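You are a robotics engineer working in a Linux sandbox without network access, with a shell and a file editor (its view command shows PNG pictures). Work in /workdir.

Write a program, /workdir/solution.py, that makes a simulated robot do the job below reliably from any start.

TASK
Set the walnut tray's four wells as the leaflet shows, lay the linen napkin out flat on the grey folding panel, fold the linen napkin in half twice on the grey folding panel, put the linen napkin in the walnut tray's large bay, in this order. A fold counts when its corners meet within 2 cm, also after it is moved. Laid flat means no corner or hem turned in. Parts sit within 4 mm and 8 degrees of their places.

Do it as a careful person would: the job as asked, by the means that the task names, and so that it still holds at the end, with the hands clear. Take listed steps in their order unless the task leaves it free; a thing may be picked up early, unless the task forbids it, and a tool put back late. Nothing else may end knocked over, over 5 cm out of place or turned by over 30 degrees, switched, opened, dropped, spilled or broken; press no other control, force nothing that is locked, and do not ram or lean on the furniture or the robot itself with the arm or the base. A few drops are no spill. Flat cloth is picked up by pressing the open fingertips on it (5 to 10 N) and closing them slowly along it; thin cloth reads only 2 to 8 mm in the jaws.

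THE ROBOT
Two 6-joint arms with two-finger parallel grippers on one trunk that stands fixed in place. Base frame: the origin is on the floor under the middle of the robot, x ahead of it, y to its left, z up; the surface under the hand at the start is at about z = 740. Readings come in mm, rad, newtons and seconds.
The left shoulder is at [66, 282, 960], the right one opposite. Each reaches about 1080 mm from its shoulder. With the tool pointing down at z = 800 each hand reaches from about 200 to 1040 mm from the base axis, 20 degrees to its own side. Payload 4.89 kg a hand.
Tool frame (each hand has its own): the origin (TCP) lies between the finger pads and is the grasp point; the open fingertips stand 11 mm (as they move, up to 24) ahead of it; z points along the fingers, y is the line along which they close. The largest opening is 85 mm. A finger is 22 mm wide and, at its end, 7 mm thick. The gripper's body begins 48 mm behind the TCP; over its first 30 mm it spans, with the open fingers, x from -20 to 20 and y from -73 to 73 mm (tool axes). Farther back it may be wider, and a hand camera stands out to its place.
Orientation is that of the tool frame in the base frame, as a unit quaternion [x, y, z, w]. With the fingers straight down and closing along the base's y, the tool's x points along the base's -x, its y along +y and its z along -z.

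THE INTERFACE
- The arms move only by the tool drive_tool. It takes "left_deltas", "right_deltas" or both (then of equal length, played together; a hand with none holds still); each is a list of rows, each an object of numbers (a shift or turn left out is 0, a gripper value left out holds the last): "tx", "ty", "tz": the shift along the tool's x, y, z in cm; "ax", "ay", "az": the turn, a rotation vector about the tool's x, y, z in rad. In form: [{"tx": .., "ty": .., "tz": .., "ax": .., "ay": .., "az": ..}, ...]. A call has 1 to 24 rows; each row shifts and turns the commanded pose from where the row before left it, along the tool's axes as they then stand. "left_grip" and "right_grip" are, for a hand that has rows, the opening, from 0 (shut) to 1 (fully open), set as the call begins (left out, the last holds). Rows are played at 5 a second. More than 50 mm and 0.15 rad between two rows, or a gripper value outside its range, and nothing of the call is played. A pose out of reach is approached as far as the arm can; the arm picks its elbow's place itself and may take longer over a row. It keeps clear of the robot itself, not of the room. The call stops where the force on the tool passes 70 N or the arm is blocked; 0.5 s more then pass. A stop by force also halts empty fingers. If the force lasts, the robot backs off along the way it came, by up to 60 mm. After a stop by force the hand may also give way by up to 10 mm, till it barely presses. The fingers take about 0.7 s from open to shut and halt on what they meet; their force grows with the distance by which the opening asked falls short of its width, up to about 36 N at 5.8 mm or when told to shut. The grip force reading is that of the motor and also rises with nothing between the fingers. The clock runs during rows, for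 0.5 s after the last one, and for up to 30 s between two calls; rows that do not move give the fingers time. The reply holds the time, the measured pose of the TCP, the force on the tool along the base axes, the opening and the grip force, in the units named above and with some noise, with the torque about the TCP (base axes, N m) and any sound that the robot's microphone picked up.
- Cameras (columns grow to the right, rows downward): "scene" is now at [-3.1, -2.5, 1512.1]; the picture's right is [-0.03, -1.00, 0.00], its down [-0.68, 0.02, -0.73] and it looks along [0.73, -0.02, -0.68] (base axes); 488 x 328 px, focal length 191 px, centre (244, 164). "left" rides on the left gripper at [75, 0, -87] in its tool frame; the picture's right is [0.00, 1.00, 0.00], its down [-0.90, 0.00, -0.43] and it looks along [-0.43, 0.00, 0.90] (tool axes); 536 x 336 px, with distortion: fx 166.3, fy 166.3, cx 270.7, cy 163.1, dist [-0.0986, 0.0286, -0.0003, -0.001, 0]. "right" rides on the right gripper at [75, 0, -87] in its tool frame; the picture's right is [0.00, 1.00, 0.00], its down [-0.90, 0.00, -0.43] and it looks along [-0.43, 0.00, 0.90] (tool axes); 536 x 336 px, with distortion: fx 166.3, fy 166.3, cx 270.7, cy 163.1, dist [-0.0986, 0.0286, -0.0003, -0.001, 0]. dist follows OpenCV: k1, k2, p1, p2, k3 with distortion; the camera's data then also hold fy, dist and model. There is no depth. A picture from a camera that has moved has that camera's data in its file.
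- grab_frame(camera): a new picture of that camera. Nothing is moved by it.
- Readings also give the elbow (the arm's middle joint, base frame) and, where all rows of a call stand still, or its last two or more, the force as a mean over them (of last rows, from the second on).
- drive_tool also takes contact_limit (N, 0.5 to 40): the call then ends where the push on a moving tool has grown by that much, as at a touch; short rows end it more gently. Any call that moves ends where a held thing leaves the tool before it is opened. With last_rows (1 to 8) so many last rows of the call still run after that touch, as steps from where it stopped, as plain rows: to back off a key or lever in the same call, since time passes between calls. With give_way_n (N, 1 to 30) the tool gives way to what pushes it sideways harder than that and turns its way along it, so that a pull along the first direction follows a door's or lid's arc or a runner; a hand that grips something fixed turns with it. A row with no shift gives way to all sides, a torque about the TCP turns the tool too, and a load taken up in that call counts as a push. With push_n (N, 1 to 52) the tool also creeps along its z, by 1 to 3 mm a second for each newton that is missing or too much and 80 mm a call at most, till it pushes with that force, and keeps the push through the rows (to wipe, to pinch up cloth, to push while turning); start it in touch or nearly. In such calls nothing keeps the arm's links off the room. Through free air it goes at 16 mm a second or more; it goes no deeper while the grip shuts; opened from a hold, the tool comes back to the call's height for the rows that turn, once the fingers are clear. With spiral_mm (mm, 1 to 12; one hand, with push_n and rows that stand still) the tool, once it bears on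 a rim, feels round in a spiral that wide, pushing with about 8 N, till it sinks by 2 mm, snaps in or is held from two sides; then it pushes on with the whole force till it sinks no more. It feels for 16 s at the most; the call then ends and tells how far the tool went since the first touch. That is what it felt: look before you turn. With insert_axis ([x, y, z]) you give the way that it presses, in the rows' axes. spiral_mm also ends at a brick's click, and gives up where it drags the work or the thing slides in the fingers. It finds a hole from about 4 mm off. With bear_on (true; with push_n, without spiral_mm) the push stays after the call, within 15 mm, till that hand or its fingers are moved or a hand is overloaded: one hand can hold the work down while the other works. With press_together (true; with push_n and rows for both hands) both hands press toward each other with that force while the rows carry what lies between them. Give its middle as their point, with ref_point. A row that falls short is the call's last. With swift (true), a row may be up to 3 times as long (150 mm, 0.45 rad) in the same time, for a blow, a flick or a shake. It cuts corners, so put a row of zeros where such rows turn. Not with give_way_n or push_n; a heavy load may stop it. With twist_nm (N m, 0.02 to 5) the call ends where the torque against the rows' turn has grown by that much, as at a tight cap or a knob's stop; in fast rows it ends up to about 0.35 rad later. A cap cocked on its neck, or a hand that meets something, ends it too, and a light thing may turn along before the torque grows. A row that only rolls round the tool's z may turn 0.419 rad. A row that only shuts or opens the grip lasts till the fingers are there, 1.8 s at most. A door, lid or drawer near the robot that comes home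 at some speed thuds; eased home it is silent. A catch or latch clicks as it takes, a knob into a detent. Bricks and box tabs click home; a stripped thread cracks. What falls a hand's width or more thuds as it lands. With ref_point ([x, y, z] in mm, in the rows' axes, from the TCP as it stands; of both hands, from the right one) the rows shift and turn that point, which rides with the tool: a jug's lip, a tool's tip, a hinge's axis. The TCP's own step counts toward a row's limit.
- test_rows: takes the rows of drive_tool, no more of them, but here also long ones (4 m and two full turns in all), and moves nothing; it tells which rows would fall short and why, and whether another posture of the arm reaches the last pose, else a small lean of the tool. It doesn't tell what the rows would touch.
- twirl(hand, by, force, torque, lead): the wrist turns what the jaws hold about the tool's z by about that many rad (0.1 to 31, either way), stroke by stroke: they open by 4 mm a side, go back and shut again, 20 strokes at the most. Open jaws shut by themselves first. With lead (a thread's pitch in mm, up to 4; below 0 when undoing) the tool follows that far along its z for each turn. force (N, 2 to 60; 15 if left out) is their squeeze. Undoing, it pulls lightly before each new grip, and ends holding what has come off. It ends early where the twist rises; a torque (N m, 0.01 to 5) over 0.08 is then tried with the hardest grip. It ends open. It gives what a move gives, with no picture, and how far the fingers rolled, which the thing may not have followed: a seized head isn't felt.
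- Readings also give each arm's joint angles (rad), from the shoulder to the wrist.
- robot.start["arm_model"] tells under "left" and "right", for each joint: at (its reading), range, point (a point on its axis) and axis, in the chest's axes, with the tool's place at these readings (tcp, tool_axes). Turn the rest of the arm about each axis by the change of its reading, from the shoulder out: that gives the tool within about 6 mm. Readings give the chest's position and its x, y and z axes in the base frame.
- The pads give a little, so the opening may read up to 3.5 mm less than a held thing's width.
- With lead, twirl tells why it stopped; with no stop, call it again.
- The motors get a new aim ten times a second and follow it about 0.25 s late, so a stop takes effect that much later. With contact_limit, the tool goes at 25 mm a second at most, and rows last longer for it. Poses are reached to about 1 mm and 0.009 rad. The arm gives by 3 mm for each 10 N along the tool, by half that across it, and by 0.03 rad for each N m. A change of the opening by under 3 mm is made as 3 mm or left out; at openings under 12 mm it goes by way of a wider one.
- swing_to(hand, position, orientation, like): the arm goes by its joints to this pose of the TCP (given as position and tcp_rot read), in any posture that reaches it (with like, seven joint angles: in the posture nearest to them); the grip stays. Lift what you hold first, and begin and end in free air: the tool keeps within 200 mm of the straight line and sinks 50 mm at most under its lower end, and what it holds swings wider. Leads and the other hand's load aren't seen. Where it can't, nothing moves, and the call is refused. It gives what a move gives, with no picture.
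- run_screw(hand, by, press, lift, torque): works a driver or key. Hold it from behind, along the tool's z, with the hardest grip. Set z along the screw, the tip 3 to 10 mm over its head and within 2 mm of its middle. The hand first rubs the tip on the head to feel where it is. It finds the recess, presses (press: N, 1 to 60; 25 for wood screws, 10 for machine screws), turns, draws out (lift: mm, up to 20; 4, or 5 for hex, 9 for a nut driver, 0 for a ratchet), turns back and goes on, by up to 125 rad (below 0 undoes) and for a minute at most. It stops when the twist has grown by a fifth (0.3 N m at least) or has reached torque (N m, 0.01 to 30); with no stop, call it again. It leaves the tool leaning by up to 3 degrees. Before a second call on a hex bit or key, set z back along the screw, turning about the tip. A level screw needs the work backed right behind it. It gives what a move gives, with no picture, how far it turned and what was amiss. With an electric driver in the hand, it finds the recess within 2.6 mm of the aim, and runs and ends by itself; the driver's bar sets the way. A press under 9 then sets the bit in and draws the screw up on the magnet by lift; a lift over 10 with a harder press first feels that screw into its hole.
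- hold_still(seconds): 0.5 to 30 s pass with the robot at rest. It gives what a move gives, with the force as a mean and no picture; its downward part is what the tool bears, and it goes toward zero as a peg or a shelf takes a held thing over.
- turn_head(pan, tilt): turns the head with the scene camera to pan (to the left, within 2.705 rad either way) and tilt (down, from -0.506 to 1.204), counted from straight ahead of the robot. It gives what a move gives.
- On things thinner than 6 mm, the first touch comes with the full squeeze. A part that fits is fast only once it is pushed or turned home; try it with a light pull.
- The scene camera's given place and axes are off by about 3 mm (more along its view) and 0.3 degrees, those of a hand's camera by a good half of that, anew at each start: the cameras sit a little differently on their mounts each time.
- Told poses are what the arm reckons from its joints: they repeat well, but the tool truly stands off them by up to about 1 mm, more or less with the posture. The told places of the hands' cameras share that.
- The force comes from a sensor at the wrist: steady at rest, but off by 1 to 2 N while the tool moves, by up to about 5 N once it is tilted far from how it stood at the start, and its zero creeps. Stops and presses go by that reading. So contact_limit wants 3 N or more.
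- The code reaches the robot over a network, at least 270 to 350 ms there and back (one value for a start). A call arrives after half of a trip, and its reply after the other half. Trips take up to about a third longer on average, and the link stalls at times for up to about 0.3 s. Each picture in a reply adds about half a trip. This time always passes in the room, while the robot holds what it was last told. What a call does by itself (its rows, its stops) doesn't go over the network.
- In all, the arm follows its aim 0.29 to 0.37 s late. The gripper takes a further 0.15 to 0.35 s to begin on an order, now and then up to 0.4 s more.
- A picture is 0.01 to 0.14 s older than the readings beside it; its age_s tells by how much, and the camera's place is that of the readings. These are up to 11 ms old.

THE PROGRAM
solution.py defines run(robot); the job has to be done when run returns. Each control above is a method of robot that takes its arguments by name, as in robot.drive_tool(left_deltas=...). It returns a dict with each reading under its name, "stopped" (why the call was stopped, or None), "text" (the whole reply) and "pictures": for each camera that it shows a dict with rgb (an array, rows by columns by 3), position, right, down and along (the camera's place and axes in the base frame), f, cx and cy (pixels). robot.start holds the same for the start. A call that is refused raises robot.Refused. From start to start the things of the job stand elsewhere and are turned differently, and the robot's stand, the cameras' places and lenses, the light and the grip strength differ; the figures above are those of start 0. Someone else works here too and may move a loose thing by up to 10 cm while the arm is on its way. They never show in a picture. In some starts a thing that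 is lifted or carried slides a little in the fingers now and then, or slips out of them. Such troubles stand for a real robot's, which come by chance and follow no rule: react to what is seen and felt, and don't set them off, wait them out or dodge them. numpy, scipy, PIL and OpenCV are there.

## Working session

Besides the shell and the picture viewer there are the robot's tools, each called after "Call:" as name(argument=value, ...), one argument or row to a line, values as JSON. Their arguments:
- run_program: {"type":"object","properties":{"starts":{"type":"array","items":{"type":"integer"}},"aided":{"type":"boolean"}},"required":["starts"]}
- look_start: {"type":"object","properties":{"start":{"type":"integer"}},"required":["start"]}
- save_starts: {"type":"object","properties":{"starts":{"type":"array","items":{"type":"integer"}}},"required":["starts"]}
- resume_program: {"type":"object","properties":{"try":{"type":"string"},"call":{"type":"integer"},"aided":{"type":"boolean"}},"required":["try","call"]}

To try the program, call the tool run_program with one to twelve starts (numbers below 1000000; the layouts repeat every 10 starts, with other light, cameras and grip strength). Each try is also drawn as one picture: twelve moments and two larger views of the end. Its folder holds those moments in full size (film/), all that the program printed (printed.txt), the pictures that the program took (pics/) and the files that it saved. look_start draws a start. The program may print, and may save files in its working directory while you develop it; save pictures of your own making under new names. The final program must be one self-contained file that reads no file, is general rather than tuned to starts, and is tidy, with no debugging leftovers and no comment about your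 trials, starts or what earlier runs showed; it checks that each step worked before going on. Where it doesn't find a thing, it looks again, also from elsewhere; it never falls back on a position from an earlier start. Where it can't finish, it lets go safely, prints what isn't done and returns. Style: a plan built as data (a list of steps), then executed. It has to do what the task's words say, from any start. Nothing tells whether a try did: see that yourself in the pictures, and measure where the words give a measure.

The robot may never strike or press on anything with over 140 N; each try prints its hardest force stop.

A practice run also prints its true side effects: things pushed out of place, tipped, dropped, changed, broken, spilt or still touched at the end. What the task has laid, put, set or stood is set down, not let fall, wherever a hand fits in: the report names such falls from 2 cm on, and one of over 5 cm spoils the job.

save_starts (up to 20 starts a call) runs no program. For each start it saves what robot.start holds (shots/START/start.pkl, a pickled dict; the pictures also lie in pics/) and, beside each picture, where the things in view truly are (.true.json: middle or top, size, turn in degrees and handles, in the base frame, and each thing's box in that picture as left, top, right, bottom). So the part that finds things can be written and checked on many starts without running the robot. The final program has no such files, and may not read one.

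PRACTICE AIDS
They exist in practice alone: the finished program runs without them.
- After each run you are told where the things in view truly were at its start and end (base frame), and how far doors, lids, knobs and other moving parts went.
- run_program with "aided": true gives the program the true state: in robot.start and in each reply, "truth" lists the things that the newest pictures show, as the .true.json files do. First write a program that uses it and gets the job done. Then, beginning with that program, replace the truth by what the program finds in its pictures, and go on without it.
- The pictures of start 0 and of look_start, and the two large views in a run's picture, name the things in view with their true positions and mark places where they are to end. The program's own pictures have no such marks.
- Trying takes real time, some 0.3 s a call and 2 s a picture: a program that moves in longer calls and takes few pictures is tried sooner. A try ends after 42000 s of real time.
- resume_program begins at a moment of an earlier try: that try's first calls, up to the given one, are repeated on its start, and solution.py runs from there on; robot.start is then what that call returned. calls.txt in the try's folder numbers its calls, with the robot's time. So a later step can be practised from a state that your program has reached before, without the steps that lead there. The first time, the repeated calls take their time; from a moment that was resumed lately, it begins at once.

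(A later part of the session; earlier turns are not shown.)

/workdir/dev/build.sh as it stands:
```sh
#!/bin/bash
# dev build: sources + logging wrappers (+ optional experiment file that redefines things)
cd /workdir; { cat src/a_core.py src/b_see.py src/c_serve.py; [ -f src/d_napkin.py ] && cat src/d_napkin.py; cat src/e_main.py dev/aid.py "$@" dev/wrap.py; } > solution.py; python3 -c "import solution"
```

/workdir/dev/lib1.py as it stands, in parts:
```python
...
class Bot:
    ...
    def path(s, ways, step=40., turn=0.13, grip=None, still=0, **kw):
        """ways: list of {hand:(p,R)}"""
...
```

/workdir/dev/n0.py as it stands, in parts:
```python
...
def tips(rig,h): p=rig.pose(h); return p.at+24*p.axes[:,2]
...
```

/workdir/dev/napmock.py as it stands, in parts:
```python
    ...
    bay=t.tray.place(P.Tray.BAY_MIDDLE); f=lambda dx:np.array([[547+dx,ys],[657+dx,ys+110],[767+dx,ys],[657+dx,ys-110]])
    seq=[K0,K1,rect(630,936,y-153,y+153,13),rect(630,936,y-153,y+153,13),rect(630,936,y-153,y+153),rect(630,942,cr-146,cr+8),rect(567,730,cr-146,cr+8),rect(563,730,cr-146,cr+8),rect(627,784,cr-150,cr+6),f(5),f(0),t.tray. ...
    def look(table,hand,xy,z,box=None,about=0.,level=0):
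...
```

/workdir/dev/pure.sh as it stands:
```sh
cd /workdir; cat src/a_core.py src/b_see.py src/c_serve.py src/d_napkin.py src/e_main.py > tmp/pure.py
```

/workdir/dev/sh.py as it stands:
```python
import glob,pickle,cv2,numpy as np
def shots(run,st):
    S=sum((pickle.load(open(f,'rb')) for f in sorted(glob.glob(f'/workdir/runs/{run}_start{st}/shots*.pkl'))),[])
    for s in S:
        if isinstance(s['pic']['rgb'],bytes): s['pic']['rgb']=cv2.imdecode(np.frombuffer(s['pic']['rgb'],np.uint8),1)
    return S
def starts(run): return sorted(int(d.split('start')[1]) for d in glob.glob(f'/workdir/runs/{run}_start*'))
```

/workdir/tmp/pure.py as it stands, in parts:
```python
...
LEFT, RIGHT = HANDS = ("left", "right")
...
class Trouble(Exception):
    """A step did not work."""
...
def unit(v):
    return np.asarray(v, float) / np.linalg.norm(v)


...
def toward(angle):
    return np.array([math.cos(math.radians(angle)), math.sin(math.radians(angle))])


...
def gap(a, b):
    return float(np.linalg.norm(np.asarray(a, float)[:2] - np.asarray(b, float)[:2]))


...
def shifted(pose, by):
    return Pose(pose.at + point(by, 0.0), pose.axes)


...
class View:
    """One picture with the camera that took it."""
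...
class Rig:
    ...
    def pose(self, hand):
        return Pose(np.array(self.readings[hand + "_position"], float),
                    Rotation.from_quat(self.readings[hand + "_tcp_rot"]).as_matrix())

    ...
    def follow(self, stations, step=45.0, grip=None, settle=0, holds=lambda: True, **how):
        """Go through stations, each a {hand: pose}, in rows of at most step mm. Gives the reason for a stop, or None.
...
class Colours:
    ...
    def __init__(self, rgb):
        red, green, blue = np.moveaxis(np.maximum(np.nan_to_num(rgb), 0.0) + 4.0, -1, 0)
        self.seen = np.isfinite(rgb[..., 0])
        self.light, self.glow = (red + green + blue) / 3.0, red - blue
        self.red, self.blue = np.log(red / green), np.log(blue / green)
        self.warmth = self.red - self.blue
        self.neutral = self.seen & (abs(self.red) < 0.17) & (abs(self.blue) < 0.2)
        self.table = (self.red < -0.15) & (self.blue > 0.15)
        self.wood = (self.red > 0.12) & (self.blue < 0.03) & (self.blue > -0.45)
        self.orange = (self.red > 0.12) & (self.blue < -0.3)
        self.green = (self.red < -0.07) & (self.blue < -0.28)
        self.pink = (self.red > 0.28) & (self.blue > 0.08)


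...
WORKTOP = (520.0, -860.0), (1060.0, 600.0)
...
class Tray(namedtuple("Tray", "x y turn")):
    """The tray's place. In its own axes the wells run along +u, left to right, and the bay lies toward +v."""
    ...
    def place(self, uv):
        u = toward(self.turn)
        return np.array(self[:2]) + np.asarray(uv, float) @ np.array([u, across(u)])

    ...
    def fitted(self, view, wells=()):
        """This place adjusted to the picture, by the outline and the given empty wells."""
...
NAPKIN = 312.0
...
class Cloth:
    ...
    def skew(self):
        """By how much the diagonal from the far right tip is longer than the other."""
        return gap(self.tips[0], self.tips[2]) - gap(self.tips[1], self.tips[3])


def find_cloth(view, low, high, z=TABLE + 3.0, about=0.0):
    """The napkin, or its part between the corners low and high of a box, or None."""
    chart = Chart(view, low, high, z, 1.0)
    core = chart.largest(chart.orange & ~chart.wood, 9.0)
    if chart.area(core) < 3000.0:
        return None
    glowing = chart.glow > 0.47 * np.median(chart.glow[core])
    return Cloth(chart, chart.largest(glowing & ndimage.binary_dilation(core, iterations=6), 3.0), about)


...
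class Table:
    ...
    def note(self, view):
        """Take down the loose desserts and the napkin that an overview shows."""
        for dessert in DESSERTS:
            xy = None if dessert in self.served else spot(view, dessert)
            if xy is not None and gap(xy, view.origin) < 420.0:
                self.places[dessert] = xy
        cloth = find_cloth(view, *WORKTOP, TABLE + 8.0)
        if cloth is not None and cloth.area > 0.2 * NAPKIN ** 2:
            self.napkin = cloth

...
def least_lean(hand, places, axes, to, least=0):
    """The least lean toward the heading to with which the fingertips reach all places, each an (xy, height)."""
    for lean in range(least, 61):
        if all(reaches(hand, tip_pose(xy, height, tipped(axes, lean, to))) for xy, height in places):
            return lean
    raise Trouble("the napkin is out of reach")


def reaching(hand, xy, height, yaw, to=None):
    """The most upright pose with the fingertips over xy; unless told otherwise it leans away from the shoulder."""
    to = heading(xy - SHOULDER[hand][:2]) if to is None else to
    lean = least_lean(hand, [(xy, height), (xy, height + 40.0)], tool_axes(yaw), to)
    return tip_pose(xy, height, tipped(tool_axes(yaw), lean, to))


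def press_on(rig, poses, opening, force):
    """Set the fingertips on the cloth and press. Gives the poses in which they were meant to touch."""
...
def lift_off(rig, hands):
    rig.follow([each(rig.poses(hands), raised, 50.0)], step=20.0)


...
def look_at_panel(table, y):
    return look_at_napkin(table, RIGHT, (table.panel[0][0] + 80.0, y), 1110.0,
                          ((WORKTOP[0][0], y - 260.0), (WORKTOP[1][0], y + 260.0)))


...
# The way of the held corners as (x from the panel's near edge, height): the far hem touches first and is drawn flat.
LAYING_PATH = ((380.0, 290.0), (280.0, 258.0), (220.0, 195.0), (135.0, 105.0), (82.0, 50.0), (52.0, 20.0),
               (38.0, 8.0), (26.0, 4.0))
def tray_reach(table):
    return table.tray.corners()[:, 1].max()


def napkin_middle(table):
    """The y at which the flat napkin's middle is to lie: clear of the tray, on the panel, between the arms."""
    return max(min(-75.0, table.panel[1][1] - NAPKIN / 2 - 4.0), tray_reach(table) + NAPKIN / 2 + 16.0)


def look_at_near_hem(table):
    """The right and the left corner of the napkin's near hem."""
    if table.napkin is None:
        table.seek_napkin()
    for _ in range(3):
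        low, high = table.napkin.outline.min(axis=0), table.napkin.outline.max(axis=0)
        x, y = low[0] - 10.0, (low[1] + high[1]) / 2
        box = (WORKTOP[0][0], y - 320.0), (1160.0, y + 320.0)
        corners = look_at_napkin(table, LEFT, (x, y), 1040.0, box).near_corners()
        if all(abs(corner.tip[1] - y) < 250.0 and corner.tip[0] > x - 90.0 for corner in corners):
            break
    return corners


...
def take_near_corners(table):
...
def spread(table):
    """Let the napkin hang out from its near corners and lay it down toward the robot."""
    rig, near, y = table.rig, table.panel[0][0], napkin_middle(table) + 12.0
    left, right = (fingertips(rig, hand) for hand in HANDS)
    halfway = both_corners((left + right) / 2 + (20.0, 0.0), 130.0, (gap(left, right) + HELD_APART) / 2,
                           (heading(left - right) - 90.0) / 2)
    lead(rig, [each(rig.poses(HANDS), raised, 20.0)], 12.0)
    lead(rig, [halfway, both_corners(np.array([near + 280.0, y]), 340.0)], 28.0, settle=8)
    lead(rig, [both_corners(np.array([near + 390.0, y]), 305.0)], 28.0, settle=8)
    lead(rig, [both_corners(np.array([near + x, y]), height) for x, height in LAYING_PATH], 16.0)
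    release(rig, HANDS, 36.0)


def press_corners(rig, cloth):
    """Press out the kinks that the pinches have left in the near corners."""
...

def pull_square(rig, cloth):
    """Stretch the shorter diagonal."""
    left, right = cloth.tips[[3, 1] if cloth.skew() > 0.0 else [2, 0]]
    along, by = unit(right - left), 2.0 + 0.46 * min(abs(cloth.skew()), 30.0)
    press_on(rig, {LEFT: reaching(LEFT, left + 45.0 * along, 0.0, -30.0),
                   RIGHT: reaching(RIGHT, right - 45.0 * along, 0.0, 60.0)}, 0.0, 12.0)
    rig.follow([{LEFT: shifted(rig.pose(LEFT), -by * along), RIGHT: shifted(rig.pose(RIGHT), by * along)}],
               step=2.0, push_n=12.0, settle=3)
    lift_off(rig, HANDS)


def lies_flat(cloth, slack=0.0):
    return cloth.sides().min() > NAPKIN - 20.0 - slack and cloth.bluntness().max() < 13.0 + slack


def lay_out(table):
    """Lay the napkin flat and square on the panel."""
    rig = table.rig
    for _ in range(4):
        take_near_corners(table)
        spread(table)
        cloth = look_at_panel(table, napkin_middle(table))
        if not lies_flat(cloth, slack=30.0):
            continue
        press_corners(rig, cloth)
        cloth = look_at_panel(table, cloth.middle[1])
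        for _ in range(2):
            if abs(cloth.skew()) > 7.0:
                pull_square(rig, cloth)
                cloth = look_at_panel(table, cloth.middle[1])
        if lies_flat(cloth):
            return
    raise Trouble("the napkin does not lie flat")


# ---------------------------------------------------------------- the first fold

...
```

```bash
cd /workdir && cp tmp/pure.py tmp/pure_old.py && cat > dev/ed.py <<'E'
def sub(f,old,new,count=1):
    s=open(f).read(); assert s.count(old)==count,(f,old[:60],s.count(old)); open(f,'w').write(s.replace(old,new))
def between(f,a,b,new):
    s=open(f).read(); i=s.index(a); j=s.index(b,i) if b else len(s); open(f,'w').write(s[:i]+new+s[j:])
A,B,C,D,M=['/workdir/src/'+n+'.py' for n in('a_core','b_see','c_serve','d_napkin','e_main')]
E
python3 - <<'E'
import sys; sys.path.insert(0,'dev'); from ed import *
sub(B,"        self.green = (","        self.linen = self.orange & (self.blue < -1.35 * self.red)\n        self.green = (")
sub(B,"chart.orange & ~chart.wood, 9.0","chart.linen, 9.0")
sub(D,"range(least, 61)","range(least, 71)")
sub(D,"((380.0, 290.0), (280.0, 258.0)","((372.0, 288.0), (280.0, 258.0)")
sub(D,"near + 390.0","near + 378.0")
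E
dev/pure.sh; cat > dev/t28.py <<'E'
import sys,time; sys.path[:0]=['/workdir/tmp','/workdir/dev']
from pure import *; from sh import *; import pure_old as O
for st in starts('036'):
    r=[]
    for s in shots('036',st):
        v=View(s['pic'],s['pose'][1]@s['err'])
        if 'overv' in s['tag'] and s['cam']=='left': c=find_cloth(v,*WORKTOP,748.); r.append(f'area {c.area/NAPKIN**2:.2f}' if c else 'none')
        elif any(k in s['tag'] for k in('hem','panel','overh','pack','put_in')) and s['pose'][0][2]<1040:
            m=np.array(s['truth']['linen napkin']['centre'][:2]); a,b=(F(v,m-230,m+230,about=-135. if s['truth']['linen napkin']['lies_open']<.3 and 'overh' in s['tag'] else 0.) for F in(find_cloth,O.find_cloth))
            r.append(f'{np.abs(a.tips-b.tips).max():.0f}')
        elif s['tag']=='offset_from_well':
            t=s['truth']['walnut tray']; t=Tray(*t['centre'][:2],t['yaw']); t0=time.time(); f=t.fitted(v); r.append(f'[{np.abs(f.place(Tray.WELLS)-t.place(Tray.WELLS)).max():.1f}]')
    print(st,*r)
print(time.time()-t0)
E
python3 dev/t28.py
```

```text
640 area 0.28 [0.2] [0.6] [0.9] [1.3] [1.0] area 0.28 area 0.35 area 0.33 area 0.38 1 1 0 0 1 0 0 0 0 0 0 0
641 area 0.44 [0.7] [1.0] [0.6] [1.1] [1.3] [1.2] area 0.44 area 0.24 area 0.34 area 0.42 1 92 38 47 172 1 1 0 22 16 4 0
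642 area 0.51 [1.7] [1.8] [2.1] [2.4] [2.7] 0 0 0 0 0 0 0 0 0 1
643 area 0.38 [1.0] [1.4] [1.4] [0.7] [0.9] 1 29 0 0 0 1 1 1 0 0 0
644
645 area 0.51 [1.8] [2.0] [2.6] [2.7] [1.5] [1.5] [1.9] 0 0 0 0 1 0 1 2 0 8 9 4 2 7 0
646 area 0.42 [0.9] [0.8] [1.1] [1.3] [1.1] 1 1 0 0 0 1 0 0 0 0
647 area 0.42 [1.4] [1.7] [1.0] [0.7] [1.2] area 0.41 area 0.15 area 0.36 area 0.32 0 0 1 0 0 0 1 0 0 1
648 area 0.37 area 0.37 [1.2] [1.4] [1.8] [1.8] [2.1] 6 86 0 13 5 2 3 2 5 2 0 28 28 6
649 area 0.21 [0.5] [0.5] [0.7] [1.1] [0.8] area 0.21 area 0.32 area 0.29 area 0.34 0 1 1 4 0 0 0 0 0 0 0 0 1
1.7887160778045654
```

```bash
cd /workdir && python3 - <<'E'
import sys; sys.path.insert(0,'dev'); from ed import *
sub(C,"cloth.area > 0.2 * NAPKIN ** 2:","cloth.area > (self.napkin.area if self.napkin else 0.12 * NAPKIN ** 2):")
between(D,'def napkin_middle(','def look_at_near_hem(','''def napkin_place(table):
    """Where the flat napkin's middle is to lie: clear of the tray, on the panel, between the arms."""
    (near, _), (_, left) = table.panel
    return np.array([near + NAPKIN / 2 + 8.0,
                     max(min(-75.0, left - NAPKIN / 2 - 7.0), tray_reach(table) + NAPKIN / 2 + 5.0)])


''')
sub(D,'''    rig, near, y = table.rig, table.panel[0][0], napkin_middle(table) + 12.0
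''','''    rig, near = table.rig, table.panel[0][0]
    y = max(napkin_place(table)[1] + 8.0, tray_reach(table) + NAPKIN / 2 + 24.0)
''')
between(D,'def pull_square(','def lies_flat(','''def pull_square(rig, cloth, place):
    """Stretch the shorter diagonal, and with it bring the napkin straight onto its place."""
    ends, way = ([3, 1], -135.0) if cloth.skew() > 0.0 else ([2, 0], -45.0)
    left, right = cloth.tips[ends]
    along = unit(right - left)
    spreading = (1.5 + 0.46 * min(abs(cloth.skew()), 30.0)) * along + np.clip(175.0 * (toward(way) - along), -8.0, 8.0)
    shift = np.clip(place - cloth.middle, -12.0, 12.0)
    press_on(rig, {LEFT: reaching(LEFT, left + 45.0 * along, 0.0, -30.0),
                   RIGHT: reaching(RIGHT, right - 45.0 * along, 0.0, 60.0)}, 0.0, 12.0)
    rig.follow([{LEFT: shifted(rig.pose(LEFT), shift - spreading), RIGHT: shifted(rig.pose(RIGHT), shift + spreading)}],
               step=2.0, push_n=12.0, settle=3)
    lift_off(rig, HANDS)


''')
between(D,'def lay_out(','# ---------------------------------------------------------------- the first fold','''def lay_out(table):
    """Lay the napkin flat and square on the panel."""
    rig, place = table.rig, napkin_place(table)
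    for _ in range(3):
        take_near_corners(table)
        spread(table)
        cloth = look_at_panel(table, place[1])
        if not lies_flat(cloth, slack=30.0):
            continue
        press_corners(rig, cloth)
        cloth = look_at_panel(table, place[1])
        for _ in range(2):
            if abs(cloth.skew()) > 7.0 or gap(cloth.middle, place) > 8.0:
                pull_square(rig, cloth, place)
                cloth = look_at_panel(table, place[1])
        if lies_flat(cloth):
            return
    raise Trouble("the napkin does not lie flat")


''')
E
dev/pure.sh; python3 dev/napmock.py 3 5 7 | grep -v '!!'; dev/build.sh dev/w1.py; python3 dev/mock.py 0 1; python3 -m pyflakes tmp/pure.py 2>&1 | head
```

```text
0 calls 50 t 86
python3.13: No module named pyflakes
Traceback (most recent call last):
  File "/workdir/dev/napmock.py", line 13, in <module>
    y=P.napkin_middle(t); cr=min(max(-10,P.tray_reach(t)+255),t.panel[1][1]-20); ys=min(cr-72,t.panel[1][1]-125)
      ^^^^^^^^^^^^^^^
AttributeError: module 'pure' has no attribute 'napkin_middle'
Traceback (most recent call last):
  File "/workdir/dev/mock.py", line 41, in <module>
    with contextlib.redirect_stdout(f): G['run'](m)
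                                        ~~~~~~~~^^^
  File "/workdir/solution.py", line 1645, in run
    finally: dump()
             ~~~~^^
  File "/workdir/solution.py", line 1583, in dump
    for s in SHOTS: s['pic']=dict(s['pic'],rgb=cv2.imencode('.png',np.asarray(s['pic']['rgb']))[1].tobytes())
                                               ~~~~~~~~~~~~^^^^^^^^^^^^^^^^^^^^^^^^^^^^^^^^^^^^
cv2.error: OpenCV(4.12.0) :-1: error: (-5:Bad argument) in function 'imencode'
> Overload resolution failed:
>  - img data type = |S240501 is not supported
>  - Expected Ptr<cv::UMat> for argument 'img'
```

```bash
cd /workdir && sed -i 's/y=P.napkin_middle(t)/y=P.napkin_place(t)[1]/; s/rect(630,936,y-153,y+153),rect(630,942/rect(630,938,y-153,y+153),rect(630,942/' dev/napmock.py && sed -i "s/write('\\\\n'.join(LOG)+'\\\\n')/&; SHOTS.clear()/" dev/aid.py && grep -n 'SHOTS.clear' dev/aid.py | cut -c1-60; python3 dev/napmock.py 3 5 7 | tr '\n' ' ' | sed 's/  !![^]]*][^]]*]//g; s/L [0-9]/\n&/g'; dev/build.sh dev/w1.py; python3 dev/mock.py 0 1; cat > dev/names.py <<'E'
"""undefined / unused global names of tmp/pure.py"""
import ast,builtins,sys
src=open('/workdir/tmp/pure.py').read(); t=ast.parse(src); sys.path.insert(0,'/workdir/tmp'); import pure
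import symtable
def walk(s):
    for x in s.get_symbols():
        if x.is_global() and x.is_referenced() and not hasattr(pure,x.get_name()) and not hasattr(builtins,x.get_name()): print('UNDEFINED',x.get_name(),'in',s.get_name())
    for c in s.get_children(): walk(c)
walk(symtable.symtable(src,'p','exec'))
used={n.id for n in ast.walk(t) if isinstance(n,ast.Name) and isinstance(n.ctx,ast.Load)}|{n.attr for n in ast.walk(t) if isinstance(n,ast.Attribute) and isinstance(n.ctx,ast.Load)}
print('unused',[n for n in vars(pure) if n not in used and n[0]!='_'],[n.name for n in ast.walk(t) if isinstance(n,ast.FunctionDef) and n.name not in used and n.name[:2]!='__'])
for cls,var in((pure.Table,'table'),(pure.Rig,'rig')):
    own={n.attr for c in t.body if isinstance(c,ast.ClassDef) and c.name==cls.__name__ for n in ast.walk(c) if isinstance(n,ast.Attribute) and isinstance(n.ctx,ast.Store)}|set(dir(cls))
    print(var,'missing',{n.attr for n in ast.walk(t) if isinstance(n,ast.Attribute) and isinstance(n.value,ast.Name) and n.value.id==var and n.attr not in own})
print('long',[i+1 for i,l in enumerate(src.split('\n')) if len(l)>120])
E
python3 dev/names.py; sed -n '/^def serve/,/^def look_over/p' src/c_serve.py | head -12
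```

```text
47:    [pickle.dump(SHOTS[i:i+45],open(f'shots{i//45}.pkl','

L 3 tray [ 772. -417. -165.] corner [ 856. -235.] y -74 crease 20 left 110.0     lay_out 97 r2 l23 r16 l40 r31 l37 r29 l16 r8 l6    fold_once 129 l10 r18     fold_again 203    put_in_bay 283    go -120 rel 45 start lean 0 
L 5 tray [ 811. -616.  164.] corner [ 730. -433.] y -153 crease -10 left 10.0     lay_out 98 l3 l10 l4 l33 r12 l54 r27 l50 r24 l25 r4 l8 l13    fold_once 129 l10 r17     fold_again 203    put_in_bay 287 r1 r2 r1 r1 r2 r1    go -151 rel 45 start lean 1 
L 7 tray [ 810. -479.  -66.] corner [ 899. -299.] y -138 crease -10 left 10.0     lay_out 97 l3 l6 l4 l30 r13 l49 r28 l45 r25 l22 r5 l5 l12    fold_once 128 l10 r17     fold_again 203    put_in_bay 283 r4 r11 r10 r4 r11 r10    go -111 rel -45 start lean 0 0 calls 50 t 86
1 calls 71 t 137
unused ['run'] ['run']
table missing set()
rig missing set()
long [1335]
def serve(table, dessert, well, on=None):
    """Set a dessert into a well, or on the dessert in it. Where it cannot go straight, it goes by way of the panel."""
    doubts = 0
    for _ in range(14):
        if dessert not in table.places:
            table.seek(dessert)
        yaw, lean = well_approach(table.tray, dessert, well)
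        xy = table.places[dessert]
        direct = can_hold(RIGHT, hold_pose(dessert, xy + 25.0 * unit(xy - SHOULDER[RIGHT][:2]), TABLE, 0.0, 0.0))
        hand = RIGHT if direct or xy[1] < -150.0 else LEFT
        liked = yaw if hand == RIGHT else 0.0
        seen = sight(table, hand, dessert, liked)
```

Call:
run_program(
  starts=[650,651,652,653,654,655,656,657,658,659],
  aided=true,
)

```text
start 650: the program ran to its end; ended at 683 s after 363 calls; force stops 0; side effects: none; picture: runs/037_start650/film.png
truly, at the start (base frame, mm): walnut tray middle [814.0, -429.0, 748.0], turned 92.0 degrees; espresso tumbler middle [742.0, 311.0, 773.0], turned -92.0 degrees; mousse glass middle [641.0, 291.0, 771.0], turned -137.0 degrees; fluted cake middle [738.0, 148.0, 765.0], turned -48.0 degrees; pistachio macaron middle [805.0, 165.0, 756.0], turned -179.0 degrees; raspberry macaron middle [764.0, 431.0, 751.0], turned -95.0 degrees; linen napkin middle [1008.0, 349.0, 749.0], its own corners [[986.0, 214.0, 741.0], [872.0, 244.0, 742.0], [1000.0, 499.0, 777.0], [1082.0, 463.0, 741.0]], 45% lying open; grey folding panel top [830.0, -100.0, 740.0], turned 0.0 degrees; walnut tray's large bay top [776.0, -431.0, 747.0], turned 92.0 degrees; slate platter middle [730.0, 215.0, 742.0], turned -90.0 degrees
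truly, at the end (base frame, mm): walnut tray middle [814.0, -429.0, 748.0], turned 92.0 degrees; espresso tumbler middle [934.0, -519.0, 775.0], turned -92.0 degrees; mousse glass middle [933.0, -453.0, 773.0], turned -138.0 degrees; fluted cake middle [931.0, -393.0, 767.0], turned -48.0 degrees; pistachio macaron middle [929.0, -332.0, 758.0], turned -178.0 degrees; raspberry macaron middle [929.0, -332.0, 781.0], turned -97.0 degrees; linen napkin middle [763.0, -432.0, 750.0], its own corners [[689.0, -513.0, 752.0], [694.0, -505.0, 756.0], [695.0, -506.0, 757.0], [692.0, -512.0, 748.0]], 26% lying open; grey folding panel top [830.0, -100.0, 740.0], turned 0.0 degrees; walnut tray's large bay top [776.0, -431.0, 747.0], turned 92.0 degrees; slate platter middle [730.0, 215.0, 742.0], turned -90.0 degrees
All steps are done.

start 651: the program ran to its end; ended at 660 s after 332 calls; force stops 0; side effects: none; picture: runs/037_start651/film.png
truly, at the start (base frame, mm): walnut tray middle [846.0, -443.0, 748.0], turned -48.0 degrees; espresso tumbler middle [787.0, 299.0, 768.0], turned -165.0 degrees; mousse glass middle [602.0, 34.0, 769.0], turned 90.0 degrees; fluted cake middle [635.0, 100.0, 765.0], turned -130.0 degrees; pistachio macaron middle [720.0, 43.0, 756.0], turned -65.0 degrees; raspberry macaron middle [702.0, 174.0, 756.0], turned -157.0 degrees; linen napkin middle [991.0, 209.0, 748.0], its own corners [[961.0, 67.0, 741.0], [845.0, 124.0, 742.0], [969.0, 378.0, 741.0], [1105.0, 307.0, 741.0]], 48% lying open; grey folding panel top [830.0, -200.0, 740.0], turned 0.0 degrees; walnut tray's large bay top [874.0, -417.0, 747.0], turned -48.0 degrees; slate platter middle [718.0, 116.0, 742.0], turned -94.0 degrees
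truly, at the end (base frame, mm): walnut tray middle [846.0, -486.0, 748.0], turned -72.0 degrees; espresso tumbler middle [705.0, -433.0, 775.0], turned -166.0 degrees; mousse glass middle [725.0, -495.0, 773.0], turned 86.0 degrees; fluted cake middle [743.0, -552.0, 767.0], turned -129.0 degrees; pistachio macaron middle [763.0, -611.0, 758.0], turned -64.0 degrees; raspberry macaron middle [763.0, -611.0, 781.0], turned -157.0 degrees; linen napkin middle [887.0, -476.0, 750.0], its own corners [[836.0, -572.0, 756.0], [840.0, -565.0, 755.0], [840.0, -564.0, 755.0], [842.0, -573.0, 750.0]], 26% lying open; grey folding panel top [830.0, -200.0, 740.0], turned 0.0 degrees; walnut tray's large bay top [882.0, -474.0, 747.0], turned -72.0 degrees; slate platter middle [730.0, 125.0, 742.0], turned -99.0 degrees
All steps are done.

start 652: the program ran to its end; ended at 617 s after 312 calls; force stops 0; side effects: none; picture: runs/037_start652/film.png
truly, at the start (base frame, mm): walnut tray middle [864.0, -445.0, 748.0], turned 147.0 degrees; espresso tumbler middle [759.0, 170.0, 773.0], turned -72.0 degrees; mousse glass middle [687.0, 55.0, 771.0], turned -111.0 degrees; fluted cake middle [657.0, 146.0, 765.0], turned 28.0 degrees; pistachio macaron middle [782.0, 32.0, 756.0], turned -172.0 degrees; raspberry macaron middle [762.0, 287.0, 751.0], turned -29.0 degrees; linen napkin middle [960.0, 204.0, 749.0], its own corners [[986.0, 64.0, 741.0], [855.0, 73.0, 743.0], [875.0, 351.0, 741.0], [1062.0, 333.0, 741.0]], 47% lying open; grey folding panel top [830.0, -200.0, 740.0], turned 0.0 degrees; walnut tray's large bay top [844.0, -476.0, 747.0], turned 147.0 degrees; slate platter middle [717.0, 128.0, 742.0], turned -89.0 degrees
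truly, at the end (base frame, mm): walnut tray middle [866.0, -490.0, 748.0], turned 171.0 degrees; espresso tumbler middle [977.0, -389.0, 775.0], turned -72.0 degrees; mousse glass middle [913.0, -378.0, 773.0], turned -111.0 degrees; fluted cake middle [852.0, -368.0, 767.0], turned 28.0 degrees; pistachio macaron middle [792.0, -358.0, 758.0], turned -172.0 degrees; raspberry macaron middle [793.0, -358.0, 781.0], turned -29.0 degrees; linen napkin middle [854.0, -541.0, 750.0], its own corners [[767.0, -601.0, 761.0], [771.0, -599.0, 759.0], [772.0, -598.0, 760.0], [776.0, -598.0, 747.0]], 26% lying open; grey folding panel top [830.0, -200.0, 740.0], turned 0.0 degrees; walnut tray's large bay top [860.0, -527.0, 747.0], turned 171.0 degrees; slate platter middle [731.0, 128.0, 742.0], turned -89.0 degrees
All steps are done.

start 653: the program ran to its end; ended at 242 s after 158 calls; force stops 0; side effects: none; picture: runs/037_start653/film.png
truly, at the start (base frame, mm): walnut tray middle [772.0, -373.0, 748.0], turned -165.0 degrees; espresso tumbler middle [630.0, 159.0, 773.0], turned -65.0 degrees; mousse glass middle [868.0, 385.0, 766.0], turned -80.0 degrees; fluted cake middle [795.0, 299.0, 765.0], turned -19.0 degrees; pistachio macaron middle [800.0, 197.0, 756.0], turned 2.0 degrees; raspberry macaron middle [770.0, 423.0, 751.0], turned -126.0 degrees; linen napkin middle [999.0, 253.0, 750.0], its own corners [[973.0, 112.0, 741.0], [855.0, 163.0, 742.0], [1002.0, 404.0, 778.0], [1095.0, 357.0, 741.0]], 44% lying open; grey folding panel top [830.0, -100.0, 740.0], turned 0.0 degrees; walnut tray's large bay top [782.0, -410.0, 747.0], turned -165.0 degrees; slate platter middle [715.0, 230.0, 742.0], turned -90.0 degrees
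truly, at the end (base frame, mm): walnut tray middle [772.0, -413.0, 748.0], turned -165.0 degrees; espresso tumbler middle [833.0, -276.0, 775.0], turned -65.0 degrees; mousse glass middle [769.0, -292.0, 773.0], turned -80.0 degrees; fluted cake middle [795.0, 299.0, 765.0], turned -19.0 degrees; pistachio macaron middle [800.0, 197.0, 756.0], turned 2.0 degrees; raspberry macaron middle [770.0, 423.0, 751.0], turned -126.0 degrees; linen napkin middle [999.0, 253.0, 750.0], its own corners [[973.0, 112.0, 741.0], [855.0, 163.0, 742.0], [1002.0, 404.0, 778.0], [1095.0, 357.0, 741.0]], 44% lying open; grey folding panel top [830.0, -100.0, 740.0], turned 0.0 degrees; walnut tray's large bay top [782.0, -450.0, 747.0], turned -165.0 degrees; slate platter middle [715.0, 230.0, 742.0], turned -90.0 degrees
Stopped: the fluted cake does not sit in its place. Not done: set the fluted cake in well 3; set the pistachio macaron in well 4; set the raspberry macaron in well 4; look over the wells; lay the napkin out flat on the panel; fold the napkin in half; fold the napkin in half again; put the napkin in the large bay; look over the wells once more

start 654: the program ran to its end; ended at 686 s after 345 calls; force stops 0; side effects: none; picture: runs/037_start654/film.png
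truly, at the start (base frame, mm): walnut tray middle [831.0, -428.0, 748.0], turned 103.0 degrees; espresso tumbler middle [789.0, 310.0, 773.0], turned 23.0 degrees; mousse glass middle [645.0, 137.0, 771.0], turned 39.0 degrees; fluted cake middle [797.0, 220.0, 765.0], turned 148.0 degrees; pistachio macaron middle [643.0, 223.0, 756.0], turned 111.0 degrees; raspberry macaron middle [724.0, 409.0, 751.0], turned 125.0 degrees; linen napkin middle [983.0, 324.0, 749.0], its own corners [[999.0, 182.0, 741.0], [868.0, 201.0, 742.0], [905.0, 474.0, 741.0], [1053.0, 450.0, 741.0]], 48% lying open; grey folding panel top [830.0, -100.0, 740.0], turned 0.0 degrees; walnut tray's large bay top [794.0, -437.0, 747.0], turned 103.0 degrees; slate platter middle [716.0, 220.0, 742.0], turned -95.0 degrees
truly, at the end (base frame, mm): walnut tray middle [831.0, -428.0, 748.0], turned 103.0 degrees; espresso tumbler middle [967.0, -495.0, 775.0], turned 26.0 degrees; mousse glass middle [953.0, -431.0, 773.0], turned 40.0 degrees; fluted cake middle [939.0, -370.0, 767.0], turned 146.0 degrees; pistachio macaron middle [926.0, -311.0, 758.0], turned 112.0 degrees; raspberry macaron middle [925.0, -310.0, 781.0], turned 123.0 degrees; linen napkin middle [780.0, -444.0, 750.0], its own corners [[723.0, -537.0, 754.0], [723.0, -530.0, 755.0], [724.0, -530.0, 756.0], [726.0, -534.0, 749.0]], 26% lying open; grey folding panel top [830.0, -100.0, 740.0], turned 0.0 degrees; walnut tray's large bay top [794.0, -437.0, 747.0], turned 103.0 degrees; slate platter middle [728.0, 228.0, 742.0], turned -100.0 degrees
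All steps are done.

start 655: the program ran to its end; ended at 733 s after 373 calls; force stops 0; side effects: none; picture: runs/037_start655/film.png
truly, at the start (base frame, mm): walnut tray middle [811.0, -616.0, 748.0], turned 164.0 degrees; espresso tumbler middle [720.0, 334.0, 768.0], turned 173.0 degrees; mousse glass middle [609.0, -87.0, 766.0], turned 150.0 degrees; fluted cake middle [707.0, 234.0, 764.0], turned -36.0 degrees; pistachio macaron middle [858.0, 271.0, 751.0], turned -173.0 degrees; raspberry macaron middle [648.0, 72.0, 756.0], turned 34.0 degrees; linen napkin middle [978.0, 216.0, 748.0], its own corners [[1019.0, 77.0, 741.0], [892.0, 69.0, 742.0], [875.0, 354.0, 741.0], [1034.0, 354.0, 741.0]], 49% lying open; grey folding panel top [830.0, -200.0, 740.0], turned 0.0 degrees; walnut tray's large bay top [800.0, -653.0, 747.0], turned 164.0 degrees; slate platter middle [717.0, 121.0, 742.0], turned -89.0 degrees
truly, at the end (base frame, mm): walnut tray middle [811.0, -616.0, 748.0], turned 164.0 degrees; espresso tumbler middle [934.0, -529.0, 775.0], turned 173.0 degrees; mousse glass middle [870.0, -510.0, 773.0], turned 149.0 degrees; fluted cake middle [810.0, -495.0, 767.0], turned -29.0 degrees; pistachio macaron middle [751.0, -477.0, 758.0], turned -174.0 degrees; raspberry macaron middle [752.0, -478.0, 781.0], turned 35.0 degrees; linen napkin middle [795.0, -659.0, 750.0], its own corners [[702.0, -713.0, 751.0], [707.0, -715.0, 756.0], [707.0, -710.0, 754.0], [705.0, -716.0, 750.0]], 26% lying open; grey folding panel top [830.0, -200.0, 740.0], turned 0.0 degrees; walnut tray's large bay top [800.0, -653.0, 747.0], turned 164.0 degrees; slate platter middle [727.0, 131.0, 742.0], turned -95.0 degrees
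All steps are done.

start 656: the program ran to its end; ended at 668 s after 339 calls; force stops 0; side effects: none; picture: runs/037_start656/film.png
truly, at the start (base frame, mm): walnut tray middle [848.0, -434.0, 748.0], turned -95.0 degrees; espresso tumbler middle [689.0, 170.0, 773.0], turned -63.0 degrees; mousse glass middle [649.0, 73.0, 771.0], turned -56.0 degrees; fluted cake middle [645.0, 261.0, 760.0], turned 33.0 degrees; pistachio macaron middle [768.0, 23.0, 756.0], turned 18.0 degrees; raspberry macaron middle [715.0, 279.0, 751.0], turned 82.0 degrees; linen napkin middle [1011.0, 180.0, 751.0], its own corners [[1025.0, 38.0, 741.0], [896.0, 54.0, 742.0], [937.0, 335.0, 741.0], [1088.0, 306.0, 742.0]], 47% lying open; grey folding panel top [830.0, -200.0, 740.0], turned 0.0 degrees; walnut tray's large bay top [886.0, -438.0, 747.0], turned -95.0 degrees; slate platter middle [723.0, 110.0, 742.0], turned -89.0 degrees
truly, at the end (base frame, mm): walnut tray middle [849.0, -467.0, 748.0], turned -92.0 degrees; espresso tumbler middle [734.0, -369.0, 775.0], turned -64.0 degrees; mousse glass middle [733.0, -434.0, 773.0], turned -56.0 degrees; fluted cake middle [730.0, -495.0, 767.0], turned 33.0 degrees; pistachio macaron middle [728.0, -555.0, 758.0], turned 17.0 degrees; raspberry macaron middle [728.0, -554.0, 781.0], turned 80.0 degrees; linen napkin middle [893.0, -473.0, 750.0], its own corners [[810.0, -543.0, 751.0], [815.0, -542.0, 756.0], [817.0, -538.0, 757.0], [814.0, -544.0, 749.0]], 26% lying open; grey folding panel top [830.0, -200.0, 740.0], turned 0.0 degrees; walnut tray's large bay top [887.0, -468.0, 747.0], turned -92.0 degrees; slate platter middle [739.0, 110.0, 742.0], turned -89.0 degrees
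All steps are done.

start 657: the program ran to its end; ended at 798 s after 410 calls; force stops 0; side effects: none; picture: runs/037_start657/film.png
truly, at the start (base frame, mm): walnut tray middle [810.0, -435.0, 748.0], turned -41.0 degrees; espresso tumbler middle [857.0, 275.0, 768.0], turned -41.0 degrees; mousse glass middle [633.0, 32.0, 769.0], turned 148.0 degrees; fluted cake middle [757.0, 32.0, 765.0], turned 88.0 degrees; pistachio macaron middle [604.0, 108.0, 754.0], turned -10.0 degrees; raspberry macaron middle [753.0, 128.0, 756.0], turned 7.0 degrees; linen napkin middle [999.0, 136.0, 748.0], its own corners [[973.0, 1.0, 741.0], [862.0, 36.0, 742.0], [950.0, 297.0, 741.0], [1085.0, 242.0, 741.0]], 48% lying open; grey folding panel top [830.0, -200.0, 740.0], turned 0.0 degrees; walnut tray's large bay top [835.0, -406.0, 747.0], turned -41.0 degrees; slate platter middle [716.0, 140.0, 742.0], turned -94.0 degrees
truly, at the end (base frame, mm): walnut tray middle [809.0, -481.0, 748.0], turned -64.0 degrees; espresso tumbler middle [662.0, -448.0, 775.0], turned -41.0 degrees; mousse glass middle [691.0, -506.0, 773.0], turned 147.0 degrees; fluted cake middle [717.0, -560.0, 767.0], turned 93.0 degrees; pistachio macaron middle [743.0, -615.0, 758.0], turned -8.0 degrees; raspberry macaron middle [744.0, -616.0, 781.0], turned 9.0 degrees; linen napkin middle [849.0, -469.0, 750.0], its own corners [[814.0, -570.0, 758.0], [815.0, -564.0, 762.0], [812.0, -563.0, 761.0], [819.0, -563.0, 754.0]], 26% lying open; grey folding panel top [830.0, -200.0, 740.0], turned 0.0 degrees; walnut tray's large bay top [844.0, -465.0, 747.0], turned -64.0 degrees; slate platter middle [716.0, 140.0, 742.0], turned -94.0 degrees
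All steps are done.

start 658: the program ran to its end; ended at 798 s after 445 calls; force stops 0; side effects: none; picture: runs/037_start658/film.png
truly, at the start (base frame, mm): walnut tray middle [816.0, -458.0, 748.0], turned 109.0 degrees; espresso tumbler middle [789.0, 337.0, 773.0], turned -90.0 degrees; mousse glass middle [599.0, 54.0, 766.0], turned 38.0 degrees; fluted cake middle [695.0, 462.0, 760.0], turned 17.0 degrees; pistachio macaron middle [692.0, 348.0, 756.0], turned -86.0 degrees; raspberry macaron middle [627.0, 279.0, 755.0], turned 132.0 degrees; linen napkin middle [982.0, 348.0, 749.0], its own corners [[939.0, 210.0, 741.0], [831.0, 276.0, 741.0], [968.0, 517.0, 741.0], [1094.0, 436.0, 741.0]], 48% lying open; grey folding panel top [830.0, -50.0, 740.0], turned 0.0 degrees; walnut tray's large bay top [780.0, -470.0, 747.0], turned 109.0 degrees; slate platter middle [730.0, 272.0, 742.0], turned -90.0 degrees
truly, at the end (base frame, mm): walnut tray middle [816.0, -458.0, 748.0], turned 109.0 degrees; espresso tumbler middle [957.0, -509.0, 775.0], turned -90.0 degrees; mousse glass middle [937.0, -448.0, 773.0], turned 38.0 degrees; fluted cake middle [917.0, -390.0, 767.0], turned 14.0 degrees; pistachio macaron middle [897.0, -331.0, 758.0], turned -83.0 degrees; raspberry macaron middle [897.0, -332.0, 781.0], turned 134.0 degrees; linen napkin middle [768.0, -478.0, 750.0], its own corners [[720.0, -574.0, 751.0], [722.0, -572.0, 758.0], [722.0, -567.0, 758.0], [723.0, -574.0, 749.0]], 26% lying open; grey folding panel top [830.0, -50.0, 740.0], turned 0.0 degrees; walnut tray's large bay top [780.0, -470.0, 747.0], turned 109.0 degrees; slate platter middle [744.0, 272.0, 742.0], turned -90.0 degrees
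All steps are done.

start 659: the program ran to its end; ended at 688 s after 346 calls; force stops 0; side effects: none; picture: runs/037_start659/film.png
truly, at the start (base frame, mm): walnut tray middle [842.0, -484.0, 748.0], turned 113.0 degrees; espresso tumbler middle [660.0, 376.0, 772.0], turned 55.0 degrees; mousse glass middle [790.0, 420.0, 766.0], turned -88.0 degrees; fluted cake middle [619.0, 277.0, 764.0], turned -73.0 degrees; pistachio macaron middle [748.0, 249.0, 756.0], turned -48.0 degrees; raspberry macaron middle [638.0, 191.0, 756.0], turned 59.0 degrees; linen napkin middle [1016.0, 359.0, 750.0], its own corners [[1024.0, 215.0, 741.0], [899.0, 247.0, 741.0], [954.0, 509.0, 768.0], [1092.0, 484.0, 741.0]], 43% lying open; grey folding panel top [830.0, -50.0, 740.0], turned 0.0 degrees; walnut tray's large bay top [807.0, -499.0, 747.0], turned 113.0 degrees; slate platter middle [728.0, 264.0, 742.0], turned -92.0 degrees
truly, at the end (base frame, mm): walnut tray middle [842.0, -484.0, 748.0], turned 113.0 degrees; espresso tumbler middle [986.0, -525.0, 775.0], turned 53.0 degrees; mousse glass middle [961.0, -464.0, 773.0], turned -89.0 degrees; fluted cake middle [937.0, -407.0, 767.0], turned -76.0 degrees; pistachio macaron middle [914.0, -353.0, 758.0], turned -49.0 degrees; raspberry macaron middle [914.0, -353.0, 781.0], turned 58.0 degrees; linen napkin middle [795.0, -508.0, 750.0], its own corners [[753.0, -607.0, 756.0], [756.0, -602.0, 756.0], [754.0, -600.0, 756.0], [758.0, -606.0, 750.0]], 26% lying open; grey folding panel top [830.0, -50.0, 740.0], turned 0.0 degrees; walnut tray's large bay top [807.0, -499.0, 747.0], turned 113.0 degrees; slate platter middle [740.0, 273.0, 742.0], turned -98.0 degrees
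All steps are done.
```

```bash
cd /workdir && wc -l src/*.py && ls runs | tail -12
```

```text
  271 src/a_core.py
  344 src/b_see.py
  421 src/c_serve.py
  455 src/d_napkin.py
   46 src/e_main.py
 1537 total
036_start648
036_start649
037_start650
037_start651
037_start652
037_start653
037_start654
037_start655
037_start656
037_start657
037_start658
037_start659
```

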